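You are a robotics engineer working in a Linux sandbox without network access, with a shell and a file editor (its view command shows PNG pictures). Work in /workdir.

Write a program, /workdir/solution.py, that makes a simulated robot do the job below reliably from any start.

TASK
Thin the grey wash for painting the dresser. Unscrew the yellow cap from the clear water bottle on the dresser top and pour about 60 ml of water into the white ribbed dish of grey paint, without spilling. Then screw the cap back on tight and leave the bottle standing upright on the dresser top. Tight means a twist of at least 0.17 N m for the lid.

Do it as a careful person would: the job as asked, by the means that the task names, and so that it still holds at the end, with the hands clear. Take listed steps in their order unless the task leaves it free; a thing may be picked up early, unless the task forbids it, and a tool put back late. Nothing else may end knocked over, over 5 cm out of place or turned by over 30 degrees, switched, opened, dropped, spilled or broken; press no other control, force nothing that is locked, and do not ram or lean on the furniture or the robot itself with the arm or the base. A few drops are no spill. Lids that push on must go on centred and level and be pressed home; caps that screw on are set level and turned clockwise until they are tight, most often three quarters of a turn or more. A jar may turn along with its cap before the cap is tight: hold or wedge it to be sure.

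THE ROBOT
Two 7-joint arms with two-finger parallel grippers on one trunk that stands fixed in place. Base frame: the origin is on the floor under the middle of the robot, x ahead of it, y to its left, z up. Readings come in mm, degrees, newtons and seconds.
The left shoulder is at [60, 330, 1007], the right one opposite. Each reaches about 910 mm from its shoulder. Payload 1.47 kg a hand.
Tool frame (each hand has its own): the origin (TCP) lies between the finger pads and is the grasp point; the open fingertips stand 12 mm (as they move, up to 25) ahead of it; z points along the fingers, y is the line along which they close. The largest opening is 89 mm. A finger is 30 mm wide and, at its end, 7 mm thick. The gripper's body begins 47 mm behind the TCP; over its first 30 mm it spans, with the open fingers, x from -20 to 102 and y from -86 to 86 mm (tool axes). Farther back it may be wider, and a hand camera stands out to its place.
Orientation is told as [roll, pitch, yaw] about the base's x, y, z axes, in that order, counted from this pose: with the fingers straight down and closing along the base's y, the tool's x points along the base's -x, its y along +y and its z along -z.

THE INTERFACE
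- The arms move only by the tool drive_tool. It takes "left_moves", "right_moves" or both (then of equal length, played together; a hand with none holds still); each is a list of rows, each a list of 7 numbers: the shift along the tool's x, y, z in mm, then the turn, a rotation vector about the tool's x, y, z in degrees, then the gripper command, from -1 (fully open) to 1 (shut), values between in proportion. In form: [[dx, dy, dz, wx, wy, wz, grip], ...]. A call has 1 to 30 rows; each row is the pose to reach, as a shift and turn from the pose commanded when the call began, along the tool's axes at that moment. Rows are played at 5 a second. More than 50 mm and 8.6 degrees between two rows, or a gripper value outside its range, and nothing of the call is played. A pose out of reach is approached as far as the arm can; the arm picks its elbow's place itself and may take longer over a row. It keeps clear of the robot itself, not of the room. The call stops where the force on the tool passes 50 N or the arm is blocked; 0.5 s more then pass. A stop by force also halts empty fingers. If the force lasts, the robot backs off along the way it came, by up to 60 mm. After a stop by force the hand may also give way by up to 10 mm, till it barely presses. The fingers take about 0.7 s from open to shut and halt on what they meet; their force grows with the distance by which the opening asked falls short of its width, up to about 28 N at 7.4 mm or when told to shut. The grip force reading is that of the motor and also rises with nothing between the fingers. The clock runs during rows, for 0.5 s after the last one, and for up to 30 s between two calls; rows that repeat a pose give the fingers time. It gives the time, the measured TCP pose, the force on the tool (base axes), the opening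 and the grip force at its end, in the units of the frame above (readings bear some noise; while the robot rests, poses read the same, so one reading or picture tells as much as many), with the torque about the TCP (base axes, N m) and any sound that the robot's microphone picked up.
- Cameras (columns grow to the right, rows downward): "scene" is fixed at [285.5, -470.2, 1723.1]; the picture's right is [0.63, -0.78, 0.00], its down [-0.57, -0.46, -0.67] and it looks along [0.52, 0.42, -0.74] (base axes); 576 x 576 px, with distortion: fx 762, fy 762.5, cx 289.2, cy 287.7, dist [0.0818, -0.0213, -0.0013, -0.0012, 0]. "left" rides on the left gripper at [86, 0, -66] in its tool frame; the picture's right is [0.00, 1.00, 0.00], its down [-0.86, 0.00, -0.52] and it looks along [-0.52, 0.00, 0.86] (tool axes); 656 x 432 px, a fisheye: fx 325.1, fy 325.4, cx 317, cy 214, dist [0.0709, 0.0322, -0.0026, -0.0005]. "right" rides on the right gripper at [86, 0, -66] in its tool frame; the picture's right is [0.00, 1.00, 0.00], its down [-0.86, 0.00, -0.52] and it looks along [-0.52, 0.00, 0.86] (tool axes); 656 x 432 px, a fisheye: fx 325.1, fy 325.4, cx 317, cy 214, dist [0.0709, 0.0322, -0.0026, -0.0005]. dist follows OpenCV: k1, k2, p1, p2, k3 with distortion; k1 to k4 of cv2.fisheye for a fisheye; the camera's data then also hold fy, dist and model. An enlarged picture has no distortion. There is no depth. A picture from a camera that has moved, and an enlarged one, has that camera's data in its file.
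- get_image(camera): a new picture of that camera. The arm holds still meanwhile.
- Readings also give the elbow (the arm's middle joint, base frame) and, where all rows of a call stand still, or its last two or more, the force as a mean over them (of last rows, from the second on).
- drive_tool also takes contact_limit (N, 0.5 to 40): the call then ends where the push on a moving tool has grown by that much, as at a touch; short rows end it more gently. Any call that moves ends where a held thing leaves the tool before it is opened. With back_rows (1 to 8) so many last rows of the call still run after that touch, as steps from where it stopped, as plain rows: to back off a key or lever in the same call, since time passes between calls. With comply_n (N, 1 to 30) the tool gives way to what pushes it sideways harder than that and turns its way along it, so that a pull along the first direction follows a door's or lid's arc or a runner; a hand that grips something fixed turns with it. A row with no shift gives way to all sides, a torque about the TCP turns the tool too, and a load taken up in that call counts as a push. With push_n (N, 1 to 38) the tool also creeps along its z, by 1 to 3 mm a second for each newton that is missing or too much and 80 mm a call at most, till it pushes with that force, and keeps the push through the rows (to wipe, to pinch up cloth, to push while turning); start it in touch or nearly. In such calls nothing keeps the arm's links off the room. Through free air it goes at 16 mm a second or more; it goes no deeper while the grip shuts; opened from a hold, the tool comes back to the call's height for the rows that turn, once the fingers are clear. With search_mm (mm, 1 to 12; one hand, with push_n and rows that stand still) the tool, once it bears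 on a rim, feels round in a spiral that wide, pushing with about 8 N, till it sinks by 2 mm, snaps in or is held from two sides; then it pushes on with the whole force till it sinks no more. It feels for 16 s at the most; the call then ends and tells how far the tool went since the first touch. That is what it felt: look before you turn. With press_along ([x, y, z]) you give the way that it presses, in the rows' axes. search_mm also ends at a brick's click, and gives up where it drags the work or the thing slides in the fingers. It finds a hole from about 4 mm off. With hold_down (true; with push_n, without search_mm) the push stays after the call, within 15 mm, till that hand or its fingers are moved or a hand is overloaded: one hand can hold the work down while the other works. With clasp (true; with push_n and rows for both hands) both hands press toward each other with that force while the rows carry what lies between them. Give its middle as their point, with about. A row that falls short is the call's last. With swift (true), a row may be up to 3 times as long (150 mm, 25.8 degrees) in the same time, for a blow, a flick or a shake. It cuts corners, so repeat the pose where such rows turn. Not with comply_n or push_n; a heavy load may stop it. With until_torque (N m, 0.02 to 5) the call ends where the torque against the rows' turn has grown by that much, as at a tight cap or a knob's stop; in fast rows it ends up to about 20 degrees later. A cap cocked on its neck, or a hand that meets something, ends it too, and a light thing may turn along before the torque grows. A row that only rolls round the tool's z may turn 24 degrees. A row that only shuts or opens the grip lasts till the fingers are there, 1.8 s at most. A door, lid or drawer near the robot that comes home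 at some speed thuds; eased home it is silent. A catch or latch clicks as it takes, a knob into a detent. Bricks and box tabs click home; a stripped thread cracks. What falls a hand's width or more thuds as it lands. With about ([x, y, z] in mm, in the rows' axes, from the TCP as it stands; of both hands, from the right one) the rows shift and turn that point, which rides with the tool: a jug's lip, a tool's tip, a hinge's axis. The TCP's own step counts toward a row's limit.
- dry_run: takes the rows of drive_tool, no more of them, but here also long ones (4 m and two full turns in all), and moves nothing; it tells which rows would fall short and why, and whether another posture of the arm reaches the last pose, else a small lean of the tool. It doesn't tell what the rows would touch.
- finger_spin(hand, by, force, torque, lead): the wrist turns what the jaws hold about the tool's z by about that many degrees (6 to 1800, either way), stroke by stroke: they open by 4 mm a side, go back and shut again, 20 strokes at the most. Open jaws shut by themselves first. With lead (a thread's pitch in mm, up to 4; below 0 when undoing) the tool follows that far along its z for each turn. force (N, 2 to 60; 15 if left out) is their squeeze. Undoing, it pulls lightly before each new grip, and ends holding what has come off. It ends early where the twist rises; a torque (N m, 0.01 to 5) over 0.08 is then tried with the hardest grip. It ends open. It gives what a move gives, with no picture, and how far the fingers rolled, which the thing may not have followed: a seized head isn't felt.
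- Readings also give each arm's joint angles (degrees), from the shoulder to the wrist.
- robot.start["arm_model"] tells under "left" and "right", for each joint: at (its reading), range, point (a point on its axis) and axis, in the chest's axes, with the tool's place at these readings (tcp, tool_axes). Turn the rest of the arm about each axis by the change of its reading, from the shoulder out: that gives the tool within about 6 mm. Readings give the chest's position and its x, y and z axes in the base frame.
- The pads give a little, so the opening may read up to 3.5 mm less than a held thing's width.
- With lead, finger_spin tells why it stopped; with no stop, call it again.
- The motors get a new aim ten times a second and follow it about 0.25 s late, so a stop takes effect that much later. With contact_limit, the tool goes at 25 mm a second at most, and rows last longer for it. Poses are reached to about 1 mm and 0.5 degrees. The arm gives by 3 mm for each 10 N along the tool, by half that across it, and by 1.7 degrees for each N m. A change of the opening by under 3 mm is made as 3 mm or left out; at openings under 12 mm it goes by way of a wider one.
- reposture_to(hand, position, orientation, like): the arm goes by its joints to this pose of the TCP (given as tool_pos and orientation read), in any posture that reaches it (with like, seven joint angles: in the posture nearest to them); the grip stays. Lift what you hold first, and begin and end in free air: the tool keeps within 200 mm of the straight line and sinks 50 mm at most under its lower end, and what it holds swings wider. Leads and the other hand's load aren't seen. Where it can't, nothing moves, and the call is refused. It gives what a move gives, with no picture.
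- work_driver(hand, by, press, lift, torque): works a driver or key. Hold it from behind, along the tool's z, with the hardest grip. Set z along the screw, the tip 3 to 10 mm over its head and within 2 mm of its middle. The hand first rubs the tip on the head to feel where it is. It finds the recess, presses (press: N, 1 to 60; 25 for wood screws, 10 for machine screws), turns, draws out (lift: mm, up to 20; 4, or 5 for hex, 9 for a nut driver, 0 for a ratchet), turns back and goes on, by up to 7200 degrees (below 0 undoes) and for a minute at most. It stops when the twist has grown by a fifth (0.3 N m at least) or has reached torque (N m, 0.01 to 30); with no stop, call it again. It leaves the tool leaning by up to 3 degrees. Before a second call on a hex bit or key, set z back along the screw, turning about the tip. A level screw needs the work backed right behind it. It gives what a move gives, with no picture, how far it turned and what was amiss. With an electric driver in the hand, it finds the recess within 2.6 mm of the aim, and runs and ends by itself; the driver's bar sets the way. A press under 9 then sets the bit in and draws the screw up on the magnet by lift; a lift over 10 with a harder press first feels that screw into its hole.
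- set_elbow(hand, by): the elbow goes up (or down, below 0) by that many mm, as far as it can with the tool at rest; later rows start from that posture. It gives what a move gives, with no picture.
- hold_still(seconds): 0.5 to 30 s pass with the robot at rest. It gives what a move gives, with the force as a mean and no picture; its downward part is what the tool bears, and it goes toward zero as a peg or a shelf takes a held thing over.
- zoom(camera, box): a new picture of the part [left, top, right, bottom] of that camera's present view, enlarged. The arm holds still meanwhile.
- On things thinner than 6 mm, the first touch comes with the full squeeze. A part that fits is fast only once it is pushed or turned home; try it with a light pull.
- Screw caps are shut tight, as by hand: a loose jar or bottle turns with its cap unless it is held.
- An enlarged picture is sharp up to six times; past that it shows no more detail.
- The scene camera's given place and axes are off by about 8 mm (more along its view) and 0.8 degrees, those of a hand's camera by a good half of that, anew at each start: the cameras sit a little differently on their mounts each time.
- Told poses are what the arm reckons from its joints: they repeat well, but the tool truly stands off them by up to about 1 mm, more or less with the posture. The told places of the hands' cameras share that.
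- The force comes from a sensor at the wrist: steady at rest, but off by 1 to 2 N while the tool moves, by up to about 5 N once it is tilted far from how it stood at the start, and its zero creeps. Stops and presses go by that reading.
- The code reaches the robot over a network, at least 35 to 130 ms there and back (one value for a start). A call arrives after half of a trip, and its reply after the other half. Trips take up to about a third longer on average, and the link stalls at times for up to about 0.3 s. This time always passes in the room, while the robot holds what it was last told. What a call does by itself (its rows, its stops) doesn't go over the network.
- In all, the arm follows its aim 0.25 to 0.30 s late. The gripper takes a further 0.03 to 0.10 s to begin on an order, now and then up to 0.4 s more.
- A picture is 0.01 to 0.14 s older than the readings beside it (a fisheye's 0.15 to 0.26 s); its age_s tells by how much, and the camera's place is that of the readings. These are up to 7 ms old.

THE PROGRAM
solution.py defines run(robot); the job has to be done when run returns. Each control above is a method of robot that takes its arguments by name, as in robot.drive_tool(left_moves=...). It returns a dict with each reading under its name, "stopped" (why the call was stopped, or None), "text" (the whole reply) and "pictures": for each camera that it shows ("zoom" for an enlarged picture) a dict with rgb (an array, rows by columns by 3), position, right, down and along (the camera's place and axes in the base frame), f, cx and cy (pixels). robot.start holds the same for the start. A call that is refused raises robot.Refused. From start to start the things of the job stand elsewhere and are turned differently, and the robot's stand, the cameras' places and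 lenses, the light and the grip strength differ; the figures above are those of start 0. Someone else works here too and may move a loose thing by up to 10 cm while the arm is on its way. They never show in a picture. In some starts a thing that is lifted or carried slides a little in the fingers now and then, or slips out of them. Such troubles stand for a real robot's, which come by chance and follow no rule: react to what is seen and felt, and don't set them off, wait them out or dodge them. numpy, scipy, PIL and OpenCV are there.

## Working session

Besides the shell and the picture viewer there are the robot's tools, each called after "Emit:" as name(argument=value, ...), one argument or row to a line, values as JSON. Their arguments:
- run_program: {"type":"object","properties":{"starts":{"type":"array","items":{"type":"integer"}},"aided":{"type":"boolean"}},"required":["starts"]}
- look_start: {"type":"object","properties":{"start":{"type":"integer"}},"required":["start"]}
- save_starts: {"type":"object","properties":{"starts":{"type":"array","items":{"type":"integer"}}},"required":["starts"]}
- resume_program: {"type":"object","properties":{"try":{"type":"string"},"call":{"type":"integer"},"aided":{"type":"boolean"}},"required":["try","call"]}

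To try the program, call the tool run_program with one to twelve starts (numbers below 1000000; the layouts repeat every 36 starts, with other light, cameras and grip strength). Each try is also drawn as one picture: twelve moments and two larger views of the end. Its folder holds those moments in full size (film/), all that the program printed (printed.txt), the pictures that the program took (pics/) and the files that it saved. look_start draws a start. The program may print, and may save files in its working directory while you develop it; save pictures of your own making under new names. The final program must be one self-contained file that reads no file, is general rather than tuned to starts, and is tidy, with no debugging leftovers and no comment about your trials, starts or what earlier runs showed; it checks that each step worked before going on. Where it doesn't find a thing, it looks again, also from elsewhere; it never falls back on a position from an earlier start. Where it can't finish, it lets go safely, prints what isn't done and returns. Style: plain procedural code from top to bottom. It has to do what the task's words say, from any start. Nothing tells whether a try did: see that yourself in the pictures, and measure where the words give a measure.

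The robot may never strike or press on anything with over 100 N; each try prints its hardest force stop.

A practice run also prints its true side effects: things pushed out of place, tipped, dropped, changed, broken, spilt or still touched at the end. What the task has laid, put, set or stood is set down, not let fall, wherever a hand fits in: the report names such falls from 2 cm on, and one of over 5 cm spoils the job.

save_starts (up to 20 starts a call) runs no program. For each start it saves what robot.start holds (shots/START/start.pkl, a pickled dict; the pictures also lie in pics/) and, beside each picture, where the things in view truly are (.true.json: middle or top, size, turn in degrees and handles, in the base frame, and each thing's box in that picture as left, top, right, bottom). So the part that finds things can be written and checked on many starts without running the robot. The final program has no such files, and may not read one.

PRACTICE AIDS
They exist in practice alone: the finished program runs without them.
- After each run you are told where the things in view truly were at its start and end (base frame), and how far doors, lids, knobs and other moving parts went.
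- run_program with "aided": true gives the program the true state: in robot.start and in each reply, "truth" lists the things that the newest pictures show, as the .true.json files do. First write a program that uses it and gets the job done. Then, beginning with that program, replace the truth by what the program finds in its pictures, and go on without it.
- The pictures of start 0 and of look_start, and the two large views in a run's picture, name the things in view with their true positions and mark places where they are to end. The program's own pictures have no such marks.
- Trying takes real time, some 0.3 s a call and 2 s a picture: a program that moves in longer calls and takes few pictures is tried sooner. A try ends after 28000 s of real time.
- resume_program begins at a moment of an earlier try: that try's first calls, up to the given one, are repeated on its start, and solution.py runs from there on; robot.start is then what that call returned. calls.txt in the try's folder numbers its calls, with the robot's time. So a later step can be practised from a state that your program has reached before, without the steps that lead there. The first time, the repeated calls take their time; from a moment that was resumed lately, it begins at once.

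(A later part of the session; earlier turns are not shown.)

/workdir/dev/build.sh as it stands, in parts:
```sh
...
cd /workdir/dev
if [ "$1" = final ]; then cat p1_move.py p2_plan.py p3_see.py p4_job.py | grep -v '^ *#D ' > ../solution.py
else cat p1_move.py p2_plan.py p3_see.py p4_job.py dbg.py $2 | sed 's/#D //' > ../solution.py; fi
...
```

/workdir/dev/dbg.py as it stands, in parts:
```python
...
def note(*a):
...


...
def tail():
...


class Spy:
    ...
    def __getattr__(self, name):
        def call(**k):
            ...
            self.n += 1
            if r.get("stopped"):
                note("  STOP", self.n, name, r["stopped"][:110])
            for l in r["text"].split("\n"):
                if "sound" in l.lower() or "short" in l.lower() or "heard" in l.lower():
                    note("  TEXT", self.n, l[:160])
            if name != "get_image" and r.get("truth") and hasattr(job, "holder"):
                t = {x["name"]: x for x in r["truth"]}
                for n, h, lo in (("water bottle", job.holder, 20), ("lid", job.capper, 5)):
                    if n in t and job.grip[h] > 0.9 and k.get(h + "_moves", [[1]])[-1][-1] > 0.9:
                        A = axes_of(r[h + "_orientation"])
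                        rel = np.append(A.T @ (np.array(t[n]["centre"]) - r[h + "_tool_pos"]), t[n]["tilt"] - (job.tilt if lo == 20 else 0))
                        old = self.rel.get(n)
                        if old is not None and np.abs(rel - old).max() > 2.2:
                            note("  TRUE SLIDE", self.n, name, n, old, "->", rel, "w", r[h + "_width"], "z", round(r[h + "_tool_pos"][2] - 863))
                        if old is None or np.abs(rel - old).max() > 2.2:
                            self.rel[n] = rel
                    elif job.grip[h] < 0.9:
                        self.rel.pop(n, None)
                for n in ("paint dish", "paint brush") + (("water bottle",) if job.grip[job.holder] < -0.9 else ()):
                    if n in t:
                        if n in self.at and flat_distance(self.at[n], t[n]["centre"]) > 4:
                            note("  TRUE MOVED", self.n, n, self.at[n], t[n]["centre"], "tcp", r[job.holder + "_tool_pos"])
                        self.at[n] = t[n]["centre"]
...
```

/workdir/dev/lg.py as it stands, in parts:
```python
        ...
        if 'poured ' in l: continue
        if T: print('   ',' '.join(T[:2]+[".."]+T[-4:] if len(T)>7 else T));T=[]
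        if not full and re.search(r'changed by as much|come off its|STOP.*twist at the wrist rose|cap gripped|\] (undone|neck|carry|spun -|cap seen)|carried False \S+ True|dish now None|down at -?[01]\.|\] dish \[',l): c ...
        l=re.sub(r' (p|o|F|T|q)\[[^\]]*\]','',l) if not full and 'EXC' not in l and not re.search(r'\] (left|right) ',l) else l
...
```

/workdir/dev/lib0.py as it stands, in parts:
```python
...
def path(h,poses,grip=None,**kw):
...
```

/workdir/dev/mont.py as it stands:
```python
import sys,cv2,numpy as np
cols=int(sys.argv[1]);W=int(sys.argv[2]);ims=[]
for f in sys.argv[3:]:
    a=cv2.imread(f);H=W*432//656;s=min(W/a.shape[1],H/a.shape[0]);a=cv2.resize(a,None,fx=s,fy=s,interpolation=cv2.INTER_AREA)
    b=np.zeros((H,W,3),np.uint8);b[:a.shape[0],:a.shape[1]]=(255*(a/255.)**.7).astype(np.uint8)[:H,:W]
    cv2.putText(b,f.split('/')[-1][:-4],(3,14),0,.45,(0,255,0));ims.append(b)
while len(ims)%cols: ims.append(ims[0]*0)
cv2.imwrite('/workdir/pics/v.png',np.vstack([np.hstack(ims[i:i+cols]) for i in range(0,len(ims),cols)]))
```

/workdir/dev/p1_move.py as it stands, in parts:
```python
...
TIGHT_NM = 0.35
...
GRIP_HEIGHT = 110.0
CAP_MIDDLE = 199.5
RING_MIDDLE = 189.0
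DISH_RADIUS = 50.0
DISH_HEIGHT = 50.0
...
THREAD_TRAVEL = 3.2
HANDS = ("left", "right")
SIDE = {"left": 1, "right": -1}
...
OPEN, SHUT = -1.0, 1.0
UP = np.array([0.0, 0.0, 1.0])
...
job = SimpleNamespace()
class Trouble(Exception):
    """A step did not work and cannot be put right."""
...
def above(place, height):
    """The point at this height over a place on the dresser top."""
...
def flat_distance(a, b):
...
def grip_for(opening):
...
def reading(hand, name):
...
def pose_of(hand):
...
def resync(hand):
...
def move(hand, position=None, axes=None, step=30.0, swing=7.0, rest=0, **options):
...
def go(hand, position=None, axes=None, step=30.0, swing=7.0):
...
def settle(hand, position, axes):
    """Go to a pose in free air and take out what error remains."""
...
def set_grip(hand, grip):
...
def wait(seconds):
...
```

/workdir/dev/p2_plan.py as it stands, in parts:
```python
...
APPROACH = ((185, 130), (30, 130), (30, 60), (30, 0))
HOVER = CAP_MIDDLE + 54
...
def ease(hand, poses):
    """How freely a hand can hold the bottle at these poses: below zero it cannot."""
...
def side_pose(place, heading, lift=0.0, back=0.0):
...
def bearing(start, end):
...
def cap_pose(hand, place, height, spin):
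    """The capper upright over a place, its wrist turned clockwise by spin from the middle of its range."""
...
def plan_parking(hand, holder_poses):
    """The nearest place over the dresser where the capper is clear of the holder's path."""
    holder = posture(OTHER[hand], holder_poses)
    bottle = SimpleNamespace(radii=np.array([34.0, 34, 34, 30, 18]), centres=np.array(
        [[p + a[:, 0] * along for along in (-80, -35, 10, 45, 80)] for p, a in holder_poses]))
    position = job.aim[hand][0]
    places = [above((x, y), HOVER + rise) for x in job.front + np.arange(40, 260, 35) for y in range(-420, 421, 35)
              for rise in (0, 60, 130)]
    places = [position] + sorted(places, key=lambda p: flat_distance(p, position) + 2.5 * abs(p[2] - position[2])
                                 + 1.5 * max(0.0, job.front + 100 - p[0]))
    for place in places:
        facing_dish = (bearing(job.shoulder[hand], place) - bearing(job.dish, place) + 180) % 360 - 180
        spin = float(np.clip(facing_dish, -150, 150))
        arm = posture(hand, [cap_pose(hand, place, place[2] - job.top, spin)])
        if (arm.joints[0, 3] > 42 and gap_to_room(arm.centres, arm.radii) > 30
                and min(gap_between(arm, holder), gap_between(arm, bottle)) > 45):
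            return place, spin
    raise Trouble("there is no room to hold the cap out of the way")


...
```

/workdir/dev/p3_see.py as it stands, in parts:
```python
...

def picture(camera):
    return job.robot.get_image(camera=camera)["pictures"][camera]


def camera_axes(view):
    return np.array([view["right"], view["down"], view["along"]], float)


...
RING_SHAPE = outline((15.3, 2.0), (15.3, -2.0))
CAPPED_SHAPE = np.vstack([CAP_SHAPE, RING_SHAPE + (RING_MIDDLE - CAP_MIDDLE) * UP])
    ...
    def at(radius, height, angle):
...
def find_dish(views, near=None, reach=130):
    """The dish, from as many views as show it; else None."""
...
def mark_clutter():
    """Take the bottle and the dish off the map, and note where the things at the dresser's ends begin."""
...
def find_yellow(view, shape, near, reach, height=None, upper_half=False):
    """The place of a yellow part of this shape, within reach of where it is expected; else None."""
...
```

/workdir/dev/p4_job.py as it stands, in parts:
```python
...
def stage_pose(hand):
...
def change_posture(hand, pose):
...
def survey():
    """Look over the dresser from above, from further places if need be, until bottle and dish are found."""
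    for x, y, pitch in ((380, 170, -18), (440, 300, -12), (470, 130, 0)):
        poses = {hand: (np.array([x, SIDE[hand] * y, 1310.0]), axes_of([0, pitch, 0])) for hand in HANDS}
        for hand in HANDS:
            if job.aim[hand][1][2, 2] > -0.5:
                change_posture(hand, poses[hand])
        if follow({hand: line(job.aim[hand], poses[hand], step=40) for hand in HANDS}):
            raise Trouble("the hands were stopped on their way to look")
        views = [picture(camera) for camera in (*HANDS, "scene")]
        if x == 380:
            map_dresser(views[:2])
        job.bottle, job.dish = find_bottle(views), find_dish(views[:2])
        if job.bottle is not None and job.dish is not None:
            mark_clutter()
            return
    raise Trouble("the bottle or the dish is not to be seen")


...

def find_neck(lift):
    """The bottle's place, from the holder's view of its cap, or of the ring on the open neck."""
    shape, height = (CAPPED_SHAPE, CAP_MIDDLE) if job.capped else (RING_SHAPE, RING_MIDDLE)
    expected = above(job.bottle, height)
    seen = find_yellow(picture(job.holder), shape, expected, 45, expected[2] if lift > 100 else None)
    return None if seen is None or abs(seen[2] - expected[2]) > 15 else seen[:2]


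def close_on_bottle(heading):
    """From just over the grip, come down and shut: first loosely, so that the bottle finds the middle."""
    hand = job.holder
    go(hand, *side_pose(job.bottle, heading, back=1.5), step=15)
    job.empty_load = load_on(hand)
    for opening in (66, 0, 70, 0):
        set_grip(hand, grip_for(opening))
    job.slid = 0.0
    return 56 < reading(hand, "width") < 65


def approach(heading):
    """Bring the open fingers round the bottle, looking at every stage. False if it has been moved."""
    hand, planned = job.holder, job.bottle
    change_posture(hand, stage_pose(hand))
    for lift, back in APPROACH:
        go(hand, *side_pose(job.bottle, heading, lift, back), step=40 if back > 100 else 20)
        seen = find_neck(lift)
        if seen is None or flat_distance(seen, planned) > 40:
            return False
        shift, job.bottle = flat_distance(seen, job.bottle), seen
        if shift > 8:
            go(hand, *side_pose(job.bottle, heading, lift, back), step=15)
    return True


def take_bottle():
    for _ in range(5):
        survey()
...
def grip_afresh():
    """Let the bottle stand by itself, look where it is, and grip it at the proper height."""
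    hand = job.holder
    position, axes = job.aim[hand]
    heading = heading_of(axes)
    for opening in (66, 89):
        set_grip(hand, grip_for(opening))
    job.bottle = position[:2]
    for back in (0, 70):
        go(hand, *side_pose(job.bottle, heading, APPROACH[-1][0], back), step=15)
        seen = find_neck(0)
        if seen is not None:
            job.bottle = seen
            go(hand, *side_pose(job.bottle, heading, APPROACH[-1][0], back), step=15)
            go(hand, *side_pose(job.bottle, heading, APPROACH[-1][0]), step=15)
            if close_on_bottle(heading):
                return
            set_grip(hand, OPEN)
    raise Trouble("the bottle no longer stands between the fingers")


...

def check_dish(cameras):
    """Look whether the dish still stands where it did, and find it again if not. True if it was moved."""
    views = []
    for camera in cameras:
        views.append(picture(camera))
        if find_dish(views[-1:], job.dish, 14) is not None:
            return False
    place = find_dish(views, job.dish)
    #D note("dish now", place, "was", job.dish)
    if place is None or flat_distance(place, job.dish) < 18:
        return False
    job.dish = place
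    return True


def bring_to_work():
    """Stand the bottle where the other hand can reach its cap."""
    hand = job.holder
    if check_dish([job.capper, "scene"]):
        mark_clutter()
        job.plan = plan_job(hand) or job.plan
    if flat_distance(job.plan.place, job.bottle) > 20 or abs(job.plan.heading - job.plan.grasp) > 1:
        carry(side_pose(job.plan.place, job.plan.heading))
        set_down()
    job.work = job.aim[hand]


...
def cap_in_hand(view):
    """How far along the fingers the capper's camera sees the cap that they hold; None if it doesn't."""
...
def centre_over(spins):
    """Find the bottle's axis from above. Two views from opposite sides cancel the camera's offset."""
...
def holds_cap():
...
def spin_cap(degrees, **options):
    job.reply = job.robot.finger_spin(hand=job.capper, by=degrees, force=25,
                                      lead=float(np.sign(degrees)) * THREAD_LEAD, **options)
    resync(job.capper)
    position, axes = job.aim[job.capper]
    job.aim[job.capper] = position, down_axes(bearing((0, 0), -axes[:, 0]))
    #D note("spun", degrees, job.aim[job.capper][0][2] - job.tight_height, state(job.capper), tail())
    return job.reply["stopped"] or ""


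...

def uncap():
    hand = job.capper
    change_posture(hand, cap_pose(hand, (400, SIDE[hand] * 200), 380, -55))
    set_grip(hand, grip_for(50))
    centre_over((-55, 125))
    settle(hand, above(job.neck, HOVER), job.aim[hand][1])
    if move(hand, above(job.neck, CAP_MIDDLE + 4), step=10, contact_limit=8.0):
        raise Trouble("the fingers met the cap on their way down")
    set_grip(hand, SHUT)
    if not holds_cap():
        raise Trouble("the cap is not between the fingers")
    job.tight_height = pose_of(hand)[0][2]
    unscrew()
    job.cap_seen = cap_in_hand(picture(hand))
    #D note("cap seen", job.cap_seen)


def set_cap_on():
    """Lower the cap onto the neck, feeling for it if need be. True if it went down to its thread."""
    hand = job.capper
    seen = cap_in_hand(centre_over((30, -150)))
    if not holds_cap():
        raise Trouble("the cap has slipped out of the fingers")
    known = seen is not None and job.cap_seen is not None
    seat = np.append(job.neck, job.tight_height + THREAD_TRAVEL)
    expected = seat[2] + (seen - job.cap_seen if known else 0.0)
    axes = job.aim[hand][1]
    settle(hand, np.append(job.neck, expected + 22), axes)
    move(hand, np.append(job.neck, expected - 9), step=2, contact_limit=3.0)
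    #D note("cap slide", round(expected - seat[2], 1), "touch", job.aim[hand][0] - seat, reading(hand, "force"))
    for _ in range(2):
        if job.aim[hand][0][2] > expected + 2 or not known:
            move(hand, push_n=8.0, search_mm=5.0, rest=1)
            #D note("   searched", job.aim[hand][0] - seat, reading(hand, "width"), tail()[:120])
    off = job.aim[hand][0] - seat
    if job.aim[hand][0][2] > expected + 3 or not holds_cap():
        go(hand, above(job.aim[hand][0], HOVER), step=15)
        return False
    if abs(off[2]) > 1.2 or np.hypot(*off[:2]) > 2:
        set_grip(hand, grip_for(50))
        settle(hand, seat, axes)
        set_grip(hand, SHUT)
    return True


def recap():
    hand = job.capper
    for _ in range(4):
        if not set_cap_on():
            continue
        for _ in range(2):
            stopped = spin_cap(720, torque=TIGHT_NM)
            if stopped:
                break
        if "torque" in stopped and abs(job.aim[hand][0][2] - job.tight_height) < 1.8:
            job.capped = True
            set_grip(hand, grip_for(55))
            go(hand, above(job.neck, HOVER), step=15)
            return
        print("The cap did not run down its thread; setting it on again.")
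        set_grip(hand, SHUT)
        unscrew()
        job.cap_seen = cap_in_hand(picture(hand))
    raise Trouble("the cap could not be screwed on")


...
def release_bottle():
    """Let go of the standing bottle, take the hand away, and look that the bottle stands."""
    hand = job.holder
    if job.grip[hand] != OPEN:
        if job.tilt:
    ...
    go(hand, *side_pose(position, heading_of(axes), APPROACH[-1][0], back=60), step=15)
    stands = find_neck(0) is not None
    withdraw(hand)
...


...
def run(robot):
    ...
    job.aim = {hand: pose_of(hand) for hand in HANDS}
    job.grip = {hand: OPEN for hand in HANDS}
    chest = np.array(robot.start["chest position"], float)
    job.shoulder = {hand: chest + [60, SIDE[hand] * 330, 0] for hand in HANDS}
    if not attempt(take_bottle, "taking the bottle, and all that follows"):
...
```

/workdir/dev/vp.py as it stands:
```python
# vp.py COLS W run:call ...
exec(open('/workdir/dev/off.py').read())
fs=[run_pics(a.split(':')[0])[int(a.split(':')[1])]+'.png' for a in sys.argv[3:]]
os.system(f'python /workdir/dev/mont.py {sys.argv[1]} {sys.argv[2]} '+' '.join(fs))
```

```bash
cd /workdir/dev; python lg.py 018
```

```text
== 018_start10
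[1.8] plan right 456.0 [573.5 231. ] [538.9 -44.4] (cost=249.07, grasp=100, pour=60, place=([573.5, 231. ]), heading=100)
    56.0:31.9s
[92.7] POURED 0.0
    64.0:31.7s 65.2:31.6s .. 85.0:23.7 85.6:22.9 85.6:21.0 56.0:22.6s
[123.6] POURED 57.6
[177.2] cap slide 0.2 touch [-0.1 -0.4  0.1] [-0.9  0.1  0.3]
[195.2] spun 720 0.29 w46.6 252.0 | strokes: 3 | tight
== 018_start11
[1.2] plan left 460.0 [729.9 -52.3] [566.7  40.3] (cost=245.31, grasp=-60, pour=-60, place=([ 535., -120.]), heading=-70)
    56.0:30.5s
[121.6] POURED 0.0
    64.0:30.7s 65.2:30.2s .. 83.2:22.4 83.2:21.7 83.2:20.9 56.0:21.0s
[149.9] POURED 59.2
[197.8] cap slide 0.2 touch [-0.2  0.7  0.1] [-0.3  0.2  0.1]
[216.1] spun 720 0.20 w46.1 261.0 | strokes: 3 | tight
== 018_start12
[1.3] plan left 468.0 [733.8 -11.8] [539.5 146.7] (cost=264.87, grasp=-60, pour=-50, place=([543., -20.]), heading=-59.99)
    56.0:31.1s
[123.1] POURED 0.0
    64.0:30.9s 65.2:30.9s .. 84.4:21.9s 85.0:21.2s 85.0:21.1s 56.0:21.6s
[168.3] POURED 58.7
[218.5] cap slide -0.1 touch [ 0.2 -0.2 -0.1] [0.1 0.  0.6]
[236.6] spun 720 0.29 w46.7 265.0 | strokes: 3 | tight
== 018_start13
[1.8] plan right 416.0 [475. 225.] [ 650.9 -146.7] (cost=173.63, grasp=80, pour=50, place=([531., -20.]), heading=70)
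    56.0:30.7s
[117.9] POURED 0.0
    64.0:30.5s 65.2:30.5s .. 86.8:22.7 87.4:21.6 87.4:20.3 56.0:20.6s
[151.8] POURED 62.2
[196.6] cap slide 1.3 touch [-0.3 -0.5 -0.1] [1.  0.2 0.2]
[214.7] spun 720 0.0 w47.2 261.0 | strokes: 3 | tight
== 018_start14
[2.1] plan right 408.0 [521.7 149.2] [739.7 -66.7] (cost=148.69, grasp=75, pour=50, place=([521.7, 149.2]), heading=75.0)
[69.9] dish now [767.4 -54.5] was [739.7 -66.7]
    56.0:30.4s
[139.3] POURED 0.0
    64.0:30.2s 65.2:30.0s .. 86.8:21.1 87.4:20.5 88.0:18.8 56.0:19.3s
[177.0] POURED 68.7
[231.9] cap slide 0.0 touch [ 0.  -0.4  0. ] [-0.2 -0.7  0.4]
[250.2] spun 720 0.60 w46.6 259.0 | strokes: 3 | tight
== 018_start15
[1.8] plan right 508.0 [630.1 322.4] [651.3 131.3] (cost=188.93, grasp=70, pour=60, place=([630.1, 322.4]), heading=70)
    56.0:31.1s
[87.5] POURED 0.0
    64.0:31.4s 65.2:31.2s .. 83.2:24.1 83.8:22.7 83.8:21.5 56.0:22.3s
[117.0] POURED 54.8
[166.7] cap slide -0.1 touch [-0.   0.2 -0.2] [ 0.3 -0.1  0.4]
[185.0] spun 720 0.80 w46.1 261.0 | strokes: 3 | tight
== 018_start16
[2.0] plan left 456.0 [574.8 401.9] [662.9 169.7] (cost=201.63, grasp=-50, pour=-50, place=([531.,  20.]), heading=-70)
    56.0:31.5s
[129.9] POURED 0.0
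    64.0:30.2s 65.2:30.8s .. 84.4:22.8 85.0:22.0 85.0:21.3 56.0:21.6s
[162.2] POURED 61.3
[209.3] cap slide -0.7 touch [-0.2  0.  -0.1] [0.1 0.  0.6]
[227.3] spun 720 0.20 w47.2 261.0 | strokes: 3 | tight
== 018_start17
[1.8] plan left 456.0 [609.3 360.7] [731.9  24.2] (cost=202.15, grasp=-50, pour=-50, place=([571., -40.]), heading=-70)
[110.3]   TRUE SLIDE 58 drive_tool lid [ 0.7 -0.8  3.5  0. ] -> [ 0.2 -0.9 -0.8  1. ] w 30.7 z 254
[114.9]   TRUE SLIDE 62 drive_tool water bottle [-9.7 -0.4 13.9  0. ] -> [-24.7  -0.1  14.    0. ] w 58.9 z 126
[118.2]   carried False -2.42 False 58.9
[119.3] down at 15.60 58.9
[138.8] dish now [702.1  53. ] was [731.9  24.2]
[168.4]   TRUE SLIDE 114 drive_tool water bottle [-9.5 -0.3 14.1  0. ] -> [-14.3  -0.7  14.3   0. ] w 59.2 z 123
[171.7] SLID [-5.6  0.7 -2.6]
[183.2] down at 5.79 58.9
[184.3] down at 5.70 58.9
[205.9] dish now [701.7  53.3] was [733.   43.7]
[271.3] dish now [702.5  52.6] was [733.9  42.3]
[332.2]   TRUE SLIDE 272 drive_tool water bottle [-8.9 -0.5 14.   0. ] -> [-15.   -0.6  14.2   1. ] w 58.9 z 125
[336.3] SLID [-6.8 -0.1 -2.9]
[336.3] dish now [702.1  53. ] was [733.1  44.3]
[345.0] down at 6.89 58.9
[346.0] down at 6.89 58.9
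[359.7] NOT DONE pouring 60 ml the dish did not fill
[359.7] left p[572.9 -41.  973.5] o[169.   89.9 -81. ] F[2.0, -0.6, 1.1] T[-0.36, -0.19, -0.21] w58.9 q[  28   20   -8  122  126   69 -149]
[359.7] right p[ 565.4 -140.2 1117. ] o[-0.1 -0.2 51.4] F[0.1, 0.4, 0.0] T[-0.06, 0.0, 0.0] w30.7 q[ 33  15 -16  74   4  91 147]
[378.0] cap slide -4.2 touch [-0.   0.1 -4.1] [-0.7  0.2  0.2]
[402.2] spun 720 0.70 w45.9 261.0 | strokes: 3 | tight
== 018_start18
[2.0] plan left 504.0 [741.2 346.8] [767.1 -77.6] (cost=247.02, grasp=-45, pour=-50, place=([579., -80.]), heading=-70)
    56.0:31.0s
[131.1] POURED 0.0
    64.0:30.4s 65.2:30.2s .. 85.0:22.1 85.6:21.4 86.2:20.6 56.0:21.2s
[162.8] POURED 60.8
[211.8] cap slide 0.6 touch [-0.4  0.1 -0.1] [-0.1  0.5  1.1]
[229.6] spun 720 0.20 w47.2 260.0 | strokes: 3 | tight
== 018_start19
[1.4] plan right 500.0 [734.5 101.6] [694.2 -51.8] (cost=186.52, grasp=45, pour=50, place=([575.,  40.]), heading=70)
    56.0:31.0s
[113.1] POURED 0.0
    64.0:30.7s 65.2:30.5s .. 81.4:21.6 81.4:21.1 81.4:20.3 56.0:21.1s
[142.9] POURED 61.8
[190.2] cap slide 0.3 touch [-0.7 -0.3 -0.1] [ 0.2 -0.9 -3.3]
[190.2]   TRUE SLIDE 157 finger_spin lid [-0.5 -0.2  3.8  0. ] -> [ 0.8 -0.3  7.5  0. ] w 46.7 z 208
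[230.8] spun 720 3.70 w46.7 568.0 | strokes: 5 | tight
[289.7] cap slide 1.1 touch [ 0.5  0.1 10.3] [-0.1  0.1  0.6]
[307.5]    searched [1.6 5.1 4.2] 31.3 the left tool went since the first touch: [1.2, 5.3, 0.4]
[324.3]    searched [-3.1  2.4  3.9] 31.3 the left tool went since the first touch: [-4.5, -2.5, -0.1]
[327.3] NOT DONE screwing the cap on the left hand did not reach its place
[327.3] left p[ 575.4   43.3 1063.9] o[  0.1   1.1 -58.7] F[-0.2, 0.2, 0.3] T[-0.02, -0.01, 0.01] w49.9 q[ 36  25 -10  67   4  88 148]
[327.3] right p[578.1  40.7 973.6] o[ 68.3  90.  -41.3] F[-0.4, -0.6, 0.8] T[0.01, 0.05, -0.09] w58.9 q[   9   22   13  120  122   63 -151]
== 018_start20
[1.2] plan right 412.0 [681.7 115.2] [585.7 -80. ] (cost=165.88, grasp=85, pour=55, place=([487.,   0.]), heading=80)
    56.0:30.3s
[115.7] POURED 0.0
    64.0:30.4s 65.2:30.3s .. 82.0:22.3 82.6:22.3 83.2:20.9 56.0:20.9s
[142.4] POURED 58.2
[189.5] cap slide 0.3 touch [-0.5 -0.   6.2] [0.5 0.  0.6]
[189.5]   STOP 156 drive_tool stopped in row 2 (left hand): it sank and bears again, or is held from two sides; the commanded pose is now th
[192.0]    searched [-0.5  0.8 -0.1] 30.8 the left tool went since the first touch: [-0.4, 0.9, -6.2] | stopped in row 2 (left hand): it sank and bears again, or
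[192.0]   TRUE SLIDE 157 finger_spin lid [-0.7  0.1  3.8  0. ] -> [ 2.3 -0.3  4.1  0. ] w 46.0 z 204
[209.5] spun 720 0.29 w46.0 261.0 | strokes: 3 | tight
== 018_start5
[1.2] plan left 456.0 [681.  -65.2] [543.4 -19.4] (cost=(275.08), grasp=-55, pour=-65, place=([ 511., -180.]), heading=-70)
    56.0:30.7s
[117.0] POURED 0.0
    64.0:30.4s 65.2:30.3s .. 85.0:22.1 85.6:21.1 86.2:20.4 56.0:20.5s
[148.0] POURED 63.6
[196.4] cap slide -0.0 touch [-0.9  0.4 -0.2] [ 0.  -0.2  1.5]
[214.6] spun 720 -0.09 w46.8 253.0 | strokes: 3 | tight
```

```bash
cd /workdir/dev; grep -B2 "dish now" ../runs/018_start14/log.txt ../runs/018_start17/log.txt | cut -c12-150 | head -12;  grep "\] dish \[" ../runs/018_start14/log.txt ../runs/018_start17/log.txt | cut -c12-130
```

```text
_start14/log.txt-   pic 40 left water b [526.0, 146.0, 965.0] t0 lid [517.0, 245.0, 1112.0] t0 paint d [744.0, -69.0, 888.0] t0
_start14/log.txt-   pic 41 scene water b [526.0, 146.0, 965.0] t0 lid [517.0, 245.0, 1112.0] t0 paint d [744.0, -69.0, 888.0] t0
_start14/log.txt:[69.9] dish now [767.4 -54.5] was [739.7 -66.7]

_start17/log.txt-   pic 59 right water b [576.0, -53.0, 965.0] t0 lid [566.0, -141.0, 1118.0] t1 paint d [736.0, 31.0, 888.0] t0
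_start17/log.txt-   pic 60 scene water b [576.0, -53.0, 964.0] t0 lid [566.0, -141.0, 1118.0] t1 paint d [736.0, 31.0, 888.0] t0
_start17/log.txt:[114.9] dish now None was [731.9  24.2]

_start17/log.txt-   pic 82 right water b [639.0, -73.0, 978.0] t0 lid [566.0, -141.0, 1118.0] t1 paint d [736.0, 31.0, 888.0] t0
_start17/log.txt-   pic 83 scene water b [639.0, -73.0, 978.0] t0 lid [566.0, -141.0, 1118.0] t1 paint d [736.0, 31.0, 888.0] t0
_start17/log.txt:[138.8] dish now [702.1  53. ] was [731.9  24.2]

_start14/log.txt:[86.9] dish [767.4 -54.5] [748.2 -67.1] [745.8 -75.4 917.8] p[682.9   8.8 986.6] o[-90.2  45.  139.8] 
_start14/log.txt:[134.2] dish [745.8 -75.4] [749.9 -68. ] [746.3 -75.4 917.3] p[662.3 -13.3 987. ] o[-89.9  45.3 140.5]
_start17/log.txt:[171.7] dish [702.1  53. ] [739.1  36.4] [733.   43.7 919.6] p[618.2  -8.8 985.6] o[  90.3   45.2 -140
_start17/log.txt:[237.8] dish [701.7  53.3] [738.4  36.5] [733.9  42.3 917.5] p[618.   -8.5 984.1] o[  89.7   45.  -140
_start17/log.txt:[303.1] dish [702.5  52.6] [740.1  35.8] [733.1  44.3 920.4] p[619.9 -10.5 983.4] o[  90.1   45.3 -140
```

```bash
cd /workdir/dev; python vp.py 3 520 018_start14:40 018_start14:41 018_start17:59 018_start17:82 018_start17:83 018_start17:60
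```

```text
(no output)
```

View /workdir/pics/v.png

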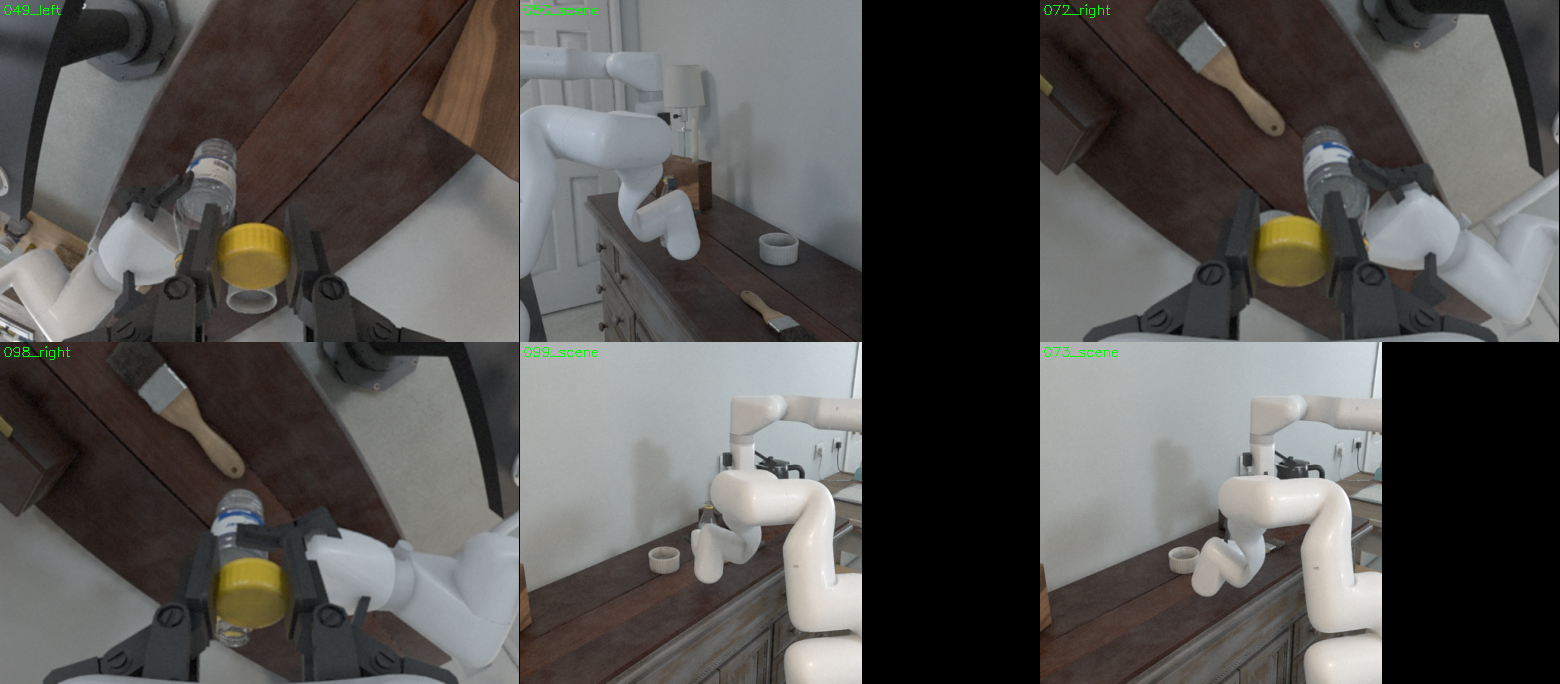

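```bash
cd /workdir/dev; grep -v yellow ../runs/018_start19/log.txt | awk '/neck/{f=1} f' | grep -v -E "\] T |poured|pic .* right" | cut -c1-330; grep -h "spun 720" ../runs/01[58]*/log.txt | sed 's/q\[.*\] fingers/ /' | cut -c1-150
```

```text
[69.7] neck [575.4  40.8] half [ 0.6 -0.5  0. ] from tcp [-2.1 -1.1]
[75.8]   STOP 53 finger_spin it has come off its thread and is still held
[93.6] spun -900 7.600000000000136 p[ 575.7   40.4 1074.4] o[ -0.1  -0.1 -53.9] F[0.1, -0.2, -0.2] T[0.03, 0.03, 0.0] w31.3 q[ 34  25  -7  66   3  89 154] fingers rolled: -281.0 | strokes: 3 | stopped: it has come off its thread and is still held
   pic 57 left water b [576.0, 40.0, 965.0] t0 lid [575.0, 41.0, 1113.0] t0 paint d [699.0, -54.0, 888.0] t0
[97.3] cap seen 4.360396254480861
   pic 59 left water b [576.0, 40.0, 965.0] t0 lid [610.0, 141.0, 1114.0] t0 paint d [699.0, -54.0, 888.0] t0
   pic 60 scene water b [576.0, 40.0, 965.0] t0 lid [610.0, 141.0, 1113.0] t0 paint d [699.0, -54.0, 888.0] t0
[99.0] carry 11 15.0 7
[104.8]   carried False 3.82 True 60.5
   pic 67 left water b [591.0, 34.0, 979.0] t0 lid [610.0, 141.0, 1113.0] t0 paint d [699.0, -54.0, 888.0] t0
   pic 68 scene water b [591.0, 34.0, 979.0] t0 lid [610.0, 141.0, 1113.0] t0 paint d [699.0, -54.0, 888.0] t0
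[108.1] dish [694.2 -51.8] [705.9 -48.5] [703.4 -53.4 914.3] p[611.4  10.  987.9] o[-90.   45.2 139.9] F[0.1, 0.0, -3.8] T[-0.02, -0.1, -0.07] w60.5 q[   5   17   20  124  147   52 -120]
[113.1] POURED 0.0
[142.9] POURED 61.8
[146.8] carry 11 15.0 7
[151.9]   carried False 3.34 True 60.5
[151.9]   STOP 130 drive_tool stopped in row 7 (right hand): the force on the tool changed by as much as was asked; the commanded pose now l
[154.0] down at -1.1000000000000227 60.5
   pic 146 left water b [578.0, 41.0, 965.0] t0 lid [580.0, 43.0, 1114.0] t0 paint d [699.0, -54.0, 888.0] t0
   pic 150 left water b [578.0, 41.0, 965.0] t0 lid [579.0, 42.0, 1113.0] t0 paint d [699.0, -54.0, 888.0] t0
[182.2] neck [577.7  41. ] half [-0.7 -1.2  0. ] from tcp [-1.7 -1.1]
[187.1]   STOP 156 drive_tool stopped in row 13 (left hand): the force on the tool changed by as much as was asked; the commanded pose now l
[190.2] cap slide 0.3 touch [-0.7 -0.3 -0.1] [ 0.2 -0.9 -3.3]
[190.2]   STOP 157 finger_spin the twist at the wrist rose to the torque asked for
[190.2]   TRUE SLIDE 157 finger_spin lid [-0.5 -0.2  3.8  0. ] -> [ 0.8 -0.3  7.5  0. ] w 46.7 z 208
[230.8] spun 720 3.7000000000000455 p[ 577.2   40.5 1070.5] o[  0.1   0.4 127.5] F[0.1, -0.3, 0.1] T[0.04, 0.02, 0.0] w46.7 q[ 20  25  14  67  -6  88 -20] fingers rolled: 568.0 | strokes: 5 | stopped: the twist at the wrist rose to the torque asked for
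[232.2]   STOP 159 finger_spin it has come off its thread and is still held
[263.9] spun -900 12.100000000000136 p[ 576.7   40.5 1078.9] o[ -0.3   0.  -52.4] F[-0.2, -0.3, 0.0] T[0.05, -0.02, 0.01] w31.3 q[ 36  26 -10  64   5  90 154] fingers rolled: -361.0 | strokes: 4 | stopped: it has come off its thread and is still held
   pic 163 left water b [578.0, 40.0, 965.0] t0 lid [578.0, 42.0, 1109.0] t1 paint d [699.0, -54.0, 888.0] t0
   pic 167 left water b [578.0, 40.0, 965.0] t0 lid [580.0, 43.0, 1109.0] t1 paint d [699.0, -54.0, 888.0] t0
   pic 171 left water b [578.0, 40.0, 965.0] t0 lid [580.0, 43.0, 1109.0] t1 paint d [699.0, -54.0, 888.0] t0
[282.1] neck [577.   40.5] half [-0.7 -1.2  0. ] from tcp [-2.4 -1.5]
[287.1]   STOP 177 drive_tool stopped in row 10 (left hand): the force on the tool changed by as much as was asked; the commanded pose now l
[289.7] cap slide 1.1 touch [ 0.5  0.1 10.3] [-0.1  0.1  0.6]
[307.5]    searched [1.6 5.1 4.2] 31.3 the left tool went since the first touch: [1.2, 5.3, 0.4]
[324.3]    searched [-3.1  2.4  3.9] 31.3 the left tool went since the first touch: [-4.5, -2.5, -0.1]
[327.3] NOT DONE screwing the cap on the left hand did not reach its place
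[327.3] left p[ 575.4   43.3 1063.9] o[  0.1   1.1 -58.7] F[-0.2, 0.2, 0.3] T[-0.02, -0.01, 0.01] w49.9 q[ 36  25 -10  67   4  88 148]
[327.3] right p[578.1  40.7 973.6] o[ 68.3  90.  -41.3] F[-0.4, -0.6, 0.8] T[0.01, 0.05, -0.09] w58.9 q[   9   22   13  120  122   63 -151]
   pic 182 left water b [578.0, 40.0, 965.0] t0 lid [578.0, 40.0, 1066.0] t0 paint d [699.0, -54.0, 888.0] t0
   pic 184 scene water b [578.0, 40.0, 965.0] t0 lid [578.0, 40.0, 1066.0] t0 paint d [699.0, -54.0, 888.0] t0
[235.2] spun 720 0.6000000000001364 p[ 581.8 -128.8 1067.2] o[ -0.4  -0.3 127.9] F[0.2, -0.2, 0.1] T[0.01, 0.02, -0.01] w46.0   rolled: 261.0 | stroke
[290.3] spun 720 0.20000000000004547 p[ 561.5 -200.8 1067. ] o[  -0.1   -1.  -178.1] F[0.2, -0.2, -0.3] T[0.04, 0.04, -0.01] w47.9   rolled: 558.0 | s
[196.5] spun 720 0.3999999999998636 p[ 554.3  114.1 1066.8] o[ 0.2 -0.3 81.1] F[-0.3, 0.6, 0.4] T[-0.09, -0.03, -0.01] w46.0   rolled: 261.0 | strokes
[264.7] spun 720 0.0 p[ 533.1  -24.5 1066.9] o[  0.    0.  141.9] F[0.2, 0.0, 0.0] T[-0.01, 0.01, 0.0] w47.1   rolled: 260.0 | strokes: 3 | stopped: t
[257.8] spun 720 -0.5 p[ 607.5  124.2 1066.4] o[ 0.3 -0.4 85.3] F[-0.4, -0.5, 0.1] T[0.06, -0.05, -0.01] w46.0   rolled: 260.0 | strokes: 3 | stopped:
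[197.6] spun 720 -0.7999999999999545 p[ 576.8  197.3 1065.8] o[ 0.2  0.1 92.9] F[0.2, 0.4, -0.5] T[-0.06, 0.02, -0.01] w47.2   rolled: 261.0 | strokes
[232.7] spun 720 -0.20000000000004547 p[ 544.2    9.6 1066.7] o[ 0.5  0.1 71.5] F[-0.1, -0.4, 0.7] T[0.05, -0.02, 0.0] w45.7   rolled: 260.0 | strokes
[195.2] spun 720 0.2999999999999545 p[ 572.7  230.8 1066.2] o[-0.2  0.2 93.6] F[-0.4, 0.1, 0.2] T[-0.03, -0.07, -0.01] w46.6   rolled: 252.0 | strokes
[216.1] spun 720 0.20000000000004547 p[ 553.4 -129.4 1067.2] o[  0.    0.2 128.1] F[-0.2, -0.1, -0.3] T[0.01, -0.04, 0.01] w46.1   rolled: 261.0 | str
[236.6] spun 720 0.2999999999999545 p[ 548.8  -25.4 1066.8] o[ -0.2  -0.3 136.5] F[-0.2, 0.1, 0.1] T[-0.02, -0.02, 0.01] w46.7   rolled: 265.0 | strok
[214.7] spun 720 0.0 p[ 529.5  -23.8 1066.9] o[ 0.2  0.2 71. ] F[0.5, 0.0, -0.4] T[0.01, 0.07, 0.01] w47.2   rolled: 261.0 | strokes: 3 | stopped: the
[250.2] spun 720 0.6000000000001364 p[ 529.8  147.8 1067.4] o[-0.1 -0.2 76.2] F[-0.2, -0.3, -0.1] T[0.05, -0.03, -0.02] w46.6   rolled: 259.0 | stroke
[185.0] spun 720 0.8000000000001819 p[ 625.8  327.7 1067.4] o[  0.1   0.2 105.5] F[-0.1, -0.1, 0.0] T[0.02, -0.02, 0.0] w46.1   rolled: 261.0 | stroke
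[227.3] spun 720 0.20000000000004547 p[ 527.7   19.  1066.8] o[ -0.4   0.2 141.9] F[-0.2, -0.2, 0.1] T[0.03, -0.03, 0.01] w47.2   rolled: 261.0 | stro
[402.2] spun 720 0.7000000000000455 p[ 577.5  -54.  1067.2] o[  0.3  -0.1 137.2] F[-0.3, 0.1, 0.2] T[-0.01, -0.04, 0.0] w45.9   rolled: 261.0 | stroke
[229.6] spun 720 0.20000000000004547 p[ 577.4  -78.  1066.9] o[ -0.2   0.  132.2] F[-0.2, -0.2, 0.3] T[0.02, -0.04, 0.01] w47.2   rolled: 260.0 | stro
[230.8] spun 720 3.7000000000000455 p[ 577.2   40.5 1070.5] o[  0.1   0.4 127.5] F[0.1, -0.3, 0.1] T[0.04, 0.02, 0.0] w46.7   rolled: 568.0 | strokes:
[209.5] spun 720 0.2999999999999545 p[ 486.5   -7.7 1067.1] o[ 0.   0.1 70.2] F[0.6, 0.2, -0.1] T[-0.02, 0.1, 0.0] w46.0   rolled: 261.0 | strokes: 3 
[214.6] spun 720 -0.09999999999990905 p[ 518.1 -189.4 1066.9] o[ -0.2   0.  123.7] F[0.3, 0.1, 0.5] T[-0.02, 0.04, 0.01] w46.8   rolled: 253.0 | strok
```

```bash
cd /workdir/dev; cat > ed.py <<'EOF'
import re
class F:
    def __init__(s,p): s.p='/workdir/dev/'+p; s.t=open(s.p).read()
    def sub(s,name,new):
        m=re.search(r'^def '+name+r'\(.*?(?=^\n\n(def |# ---|[A-Z_]+ = )|\Z)',s.t,re.S|re.M)
        s.t=s.t[:m.start()]+(new.strip('\n')+'\n' if new else '')+s.t[m.end()+(0 if new else 2):]
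    def rep(s,a,b):
        assert s.t.count(a)==1,(a,s.t.count(a)); s.t=s.t.replace(a,b)
    def save(s): open(s.p,'w').write(s.t)
EOF
python - <<'EOF'
from ed import F
f=F('p3_see.py')
f.sub('picture','''
def picture(camera):
    view = dict(job.robot.get_image(camera=camera)["pictures"][camera])
    if camera in HANDS:
        view["position"] = view["position"] + pose_of(camera)[1] @ job.mount_error[camera]
    return view
''')
f.save()
f=F('p1_move.py')
f.rep("CAP_MIDDLE = 199.5\n","CAP_MIDDLE = 199.5\nCAP_GRIP_HEIGHT = 203.5\n")
f.save()
f=F('p2_plan.py')
f.rep('''        facing_dish = (bearing(job.shoulder[hand], place) - bearing(job.dish, place) + 180) % 360 - 180
        spin = float(np.clip(facing_dish, -150, 150))
''','''        facing_dish = bearing(job.shoulder[hand], place) - bearing(job.dish, place)
        spins = [(facing_dish + aside + 180) % 360 - 180 for aside in (-60, 60)]
        spin = min(spins, key=lambda angle: abs(angle + 30))
''')
f.rep('''    """The nearest place over the dresser where the capper is clear of the holder's path."""''',
'''    """The nearest place where the capper is clear of the holder's path, and sees the dish past its fingers."""''')
f.save()
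f=F('p4_job.py')
f.sub('find_neck','''
def find_neck(height_known=False):
    """Where the holder's camera sees the standing bottle's cap, or the ring on its open neck; else None."""
    shape, height = (CAPPED_SHAPE, CAP_MIDDLE) if job.capped else (RING_SHAPE, RING_MIDDLE)
    expected = above(job.bottle, height)
    wait(0.5)
    seen = find_yellow(picture(job.holder), shape, expected, 50, expected[2] if height_known else None)
    return None if seen is None or abs(seen[2] - expected[2]) > 20 else seen


def measure_mount(heading):
    """The camera sits a little off its told place. Views of the cap from two sides tell by how much."""
    hand, (lift, back) = job.holder, APPROACH[2]
    swings = [swing for swing in (30, -30, 22, -22, 15, -15) if ease(hand, [
        side_pose(job.bottle, heading + share * swing, lift, back) for share in (0.5, 1)]) > 4]
    if not swings:
        return
    equations, sights = [], []
    for swing in (0, swings[0], 0):
        go(hand, *side_pose(job.bottle, heading + swing, lift, back), step=20, swing=5)
        sights.append(find_neck())
        equations.append(np.hstack([-pose_of(hand)[1], np.eye(3)[:, :2]]))
    if any(sight is None for sight in sights) or np.linalg.norm(sights[0] - sights[2]) > 2.5:
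        return
    solution = np.linalg.lstsq(np.vstack(equations), (np.array(sights) - above((0, 0), CAP_MIDDLE)).ravel(),
                               rcond=None)[0]
    #D note("mount", swings[0], solution)
    if np.linalg.norm(solution[:3]) < 30:
        job.mount_error[hand] = job.mount_error[hand] + solution[:3]
''')
f.sub('approach','''
def approach(heading):
    """Bring the open fingers round the bottle, looking at every stage. False if it has been moved."""
    hand, planned = job.holder, job.bottle
    change_posture(hand, stage_pose(hand))
    for lift, back in APPROACH:
        go(hand, *side_pose(job.bottle, heading, lift, back), step=40 if back > 100 else 20)
        if (lift, back) == APPROACH[2] and not job.mount_error[hand].any():
            measure_mount(heading)
        seen = find_neck(height_known=lift > 100)
        if seen is None or flat_distance(seen, planned) > 40:
            return False
        shift, job.bottle = flat_distance(seen, job.bottle), seen[:2]
        if shift > 5:
            go(hand, *side_pose(job.bottle, heading, lift, back), step=15)
    return True
''')
f.rep("job.mount_error[hand] = job.mount_error[hand] + solution[:3]","job.mount_error[hand] = solution[:3]")
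f.rep("heading, back=1.5), step=15)","heading), step=15)")
f.rep('''        seen = find_neck(0)
        if seen is not None:
            job.bottle = seen
''','''        seen = find_neck()
        if seen is not None:
            job.bottle = seen[:2]
''')
f.rep("stands = find_neck(0) is not None","stands = find_neck() is not None")
f.sub('check_dish','''
def dish_has_moved():
    """Look whether the dish still stands where it did, and note its new place if not.

    The cameras disagree by some centimetres, so each is compared with what it showed before.
    """
    views = {}
    for camera in (job.capper, "scene"):
        views[camera] = picture(camera)
        last = job.dish_seen.get(camera)
        place = find_dish([views[camera]], job.dish if last is None else last, 40 if last is None else 18)
        #D note("dish by", camera, place, "last", last)
        if place is not None:
            job.dish_seen[camera] = place
            return False
    for camera, view in views.items():
        last = job.dish_seen.get(camera, job.dish)
        place = find_dish([view], last)
        if place is not None:
            #D note("dish now", camera, place, "was", last)
            job.dish, job.dish_seen = job.dish + place - last, {camera: place}
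            return True
    return False
''')
f.t=f.t.replace('check_dish([job.capper, "scene"])','dish_has_moved()')
f.rep('''            mark_clutter()
            return
''','''            job.dish_seen = {camera: place for camera, view in zip((*HANDS, "scene"), views)
                             if (place := find_dish([view], job.dish, 60)) is not None}
            #D note("dish seen", job.dish_seen)
            mark_clutter()
            return
''')
f.rep('''job.aim[job.capper][0][2] - job.tight_height''','''job.aim[job.capper][0][2] - job.top - CAP_GRIP_HEIGHT''')
f.sub('unscrew','''
def feel_cap_top():
    """The tool's height when its shut fingertips rest on the cap."""
    hand = job.capper
    go(hand, above(job.neck, CAP_MIDDLE + 44), step=15)
    set_grip(hand, SHUT)
    for _ in range(3):
        start = job.aim[hand][0][2]
        move(hand, above(job.neck, CAP_MIDDLE + 16), step=2, contact_limit=3.0)
        height = job.aim[hand][0][2]
        if height > start - 1:
            break
    #D note("cap top", round(height - job.top, 1))
    go(hand, above(job.neck, CAP_MIDDLE + 44), step=15)
    set_grip(hand, grip_for(50))
    return height


def grip_cap(rise):
    """Grip the cap where it sits on the neck, this much over its tight height."""
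    hand = job.capper
    axes = job.aim[hand][1]
    settle(hand, above(job.neck, CAP_MIDDLE + 44), axes)
    if move(hand, above(job.neck, CAP_GRIP_HEIGHT + rise), step=10, contact_limit=8.0):
        raise Trouble("the fingers met the cap on their way down")
    set_grip(hand, SHUT)
    if not holds_cap():
        raise Trouble("the cap is not between the fingers")


def unscrew():
    """Turn the gripped cap until it comes off, and lift it clear."""
    hand = job.capper
    for _ in range(3):
        spin_cap(-900)
        set_grip(hand, SHUT)
        if not holds_cap():
            raise Trouble("the cap is not between the fingers")
        if not move(hand, above(job.neck, CAP_MIDDLE + 30), step=4, contact_limit=6.0) and holds_cap():
            job.capped = False
            go(hand, above(job.neck, HOVER))
            job.cap_seen = cap_in_hand(picture(hand))
            #D note("cap seen", job.cap_seen)
            return
    raise Trouble("the cap does not come off")
''')
f.sub('uncap','''
def uncap():
    hand = job.capper
    change_posture(hand, cap_pose(hand, (400, SIDE[hand] * 200), 380, -55))
    centre_over((-55, 125))
    job.tight_top = feel_cap_top()
    grip_cap(0)
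    unscrew()
''')
f.sub('set_cap_on','''
def set_cap_on():
    """Lower the cap onto the neck, feeling for it if need be. True if it went down to its thread."""
    hand = job.capper
    seen = cap_in_hand(centre_over((30, -150)))
    if not holds_cap():
        raise Trouble("the cap has slipped out of the fingers")
    slide = None if seen is None or job.cap_seen is None else seen - job.cap_seen
    seat = above(job.neck, CAP_GRIP_HEIGHT + THREAD_TRAVEL)
    expected = seat + (slide or 0.0) * UP
    settle(hand, expected + 22 * UP, job.aim[hand][1])
    move(hand, expected - 9 * UP, step=2, contact_limit=3.0)
    #D note("cap slide", slide, "touch", job.aim[hand][0] - seat, reading(hand, "force"))
    on_rim = slide is None or job.aim[hand][0][2] > expected[2] + 2.5
    if on_rim:
        move(hand, push_n=8.0, search_mm=5.0, rest=1)
        #D note("   searched", job.aim[hand][0] - seat, reading(hand, "width"), tail()[:120])
    height = job.aim[hand][0][2]
    if height > expected[2] + 3.5 or not holds_cap():
        move(hand, above(job.aim[hand][0], HOVER), step=10, rest=2)
        resync(hand)
        return False
    job.capped = True
    if on_rim or abs(height - seat[2]) > 1.2:
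        set_grip(hand, grip_for(50))
        move(hand, above(job.aim[hand][0], HOVER), step=15, rest=2)
        resync(hand)
        centre_over((30, -150))
        grip_cap(THREAD_TRAVEL)
    return True
''')
f.sub('recap','''
def recap():
    """Screw the cap on until it resists, and feel that it is as far down as it was at first."""
    hand = job.capper
    for _ in range(4):
        if not set_cap_on():
            continue
        stopped = spin_cap(720, torque=TIGHT_NM) or spin_cap(720, torque=TIGHT_NM)
        set_grip(hand, grip_for(50))
        rise = feel_cap_top() - job.tight_top
        if "torque" in stopped and rise < 1.5:
            print("The cap is on and tight.")
            return
        print("The cap did not run down its thread; setting it on again.")
        centre_over((-55, 125))
        grip_cap(min(rise, 6.0))
        unscrew()
    raise Trouble("it does not run down its thread")
''')
f.rep('''    job.grip = {hand: OPEN for hand in HANDS}
''','''    job.grip = {hand: OPEN for hand in HANDS}
    job.mount_error = {hand: np.zeros(3) for hand in HANDS}
''')
f.save()
f=F('dbg.py')
f.rep('''                        old = self.rel.get(n)
''','''                        old = self.rel.get(n)
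                        if old is None and lo == 20 and "mount" not in self.at:
                            self.at["mount"] = note("  first grip", rel)
''')
f.rep('''(("water bottle", job.holder, 20), ("lid", job.capper, 5)):
                    if n in t and job.grip[h] > 0.9''','''(("water bottle", job.holder, 20), ("lid", job.capper, 5)):
                    if n in t and r[h + "_width"] > 10 and job.grip[h] > 0.9''')
f.save()
s=open('lg.py').read()
s=s.replace("|dish now None|","|dish now None|POURED 0.0|dish by|dish seen|")
s=s.replace("""        if T: print(""","""        if 'POURED 0.0' in l: continue
        if T: print(""")
open('lg.py','w').write(s)
EOF
./build.sh; python -m pyflakes ../solution.py 2>&1 | head
```

```text
1505 ../solution.py
python3.13: No module named pyflakes
```

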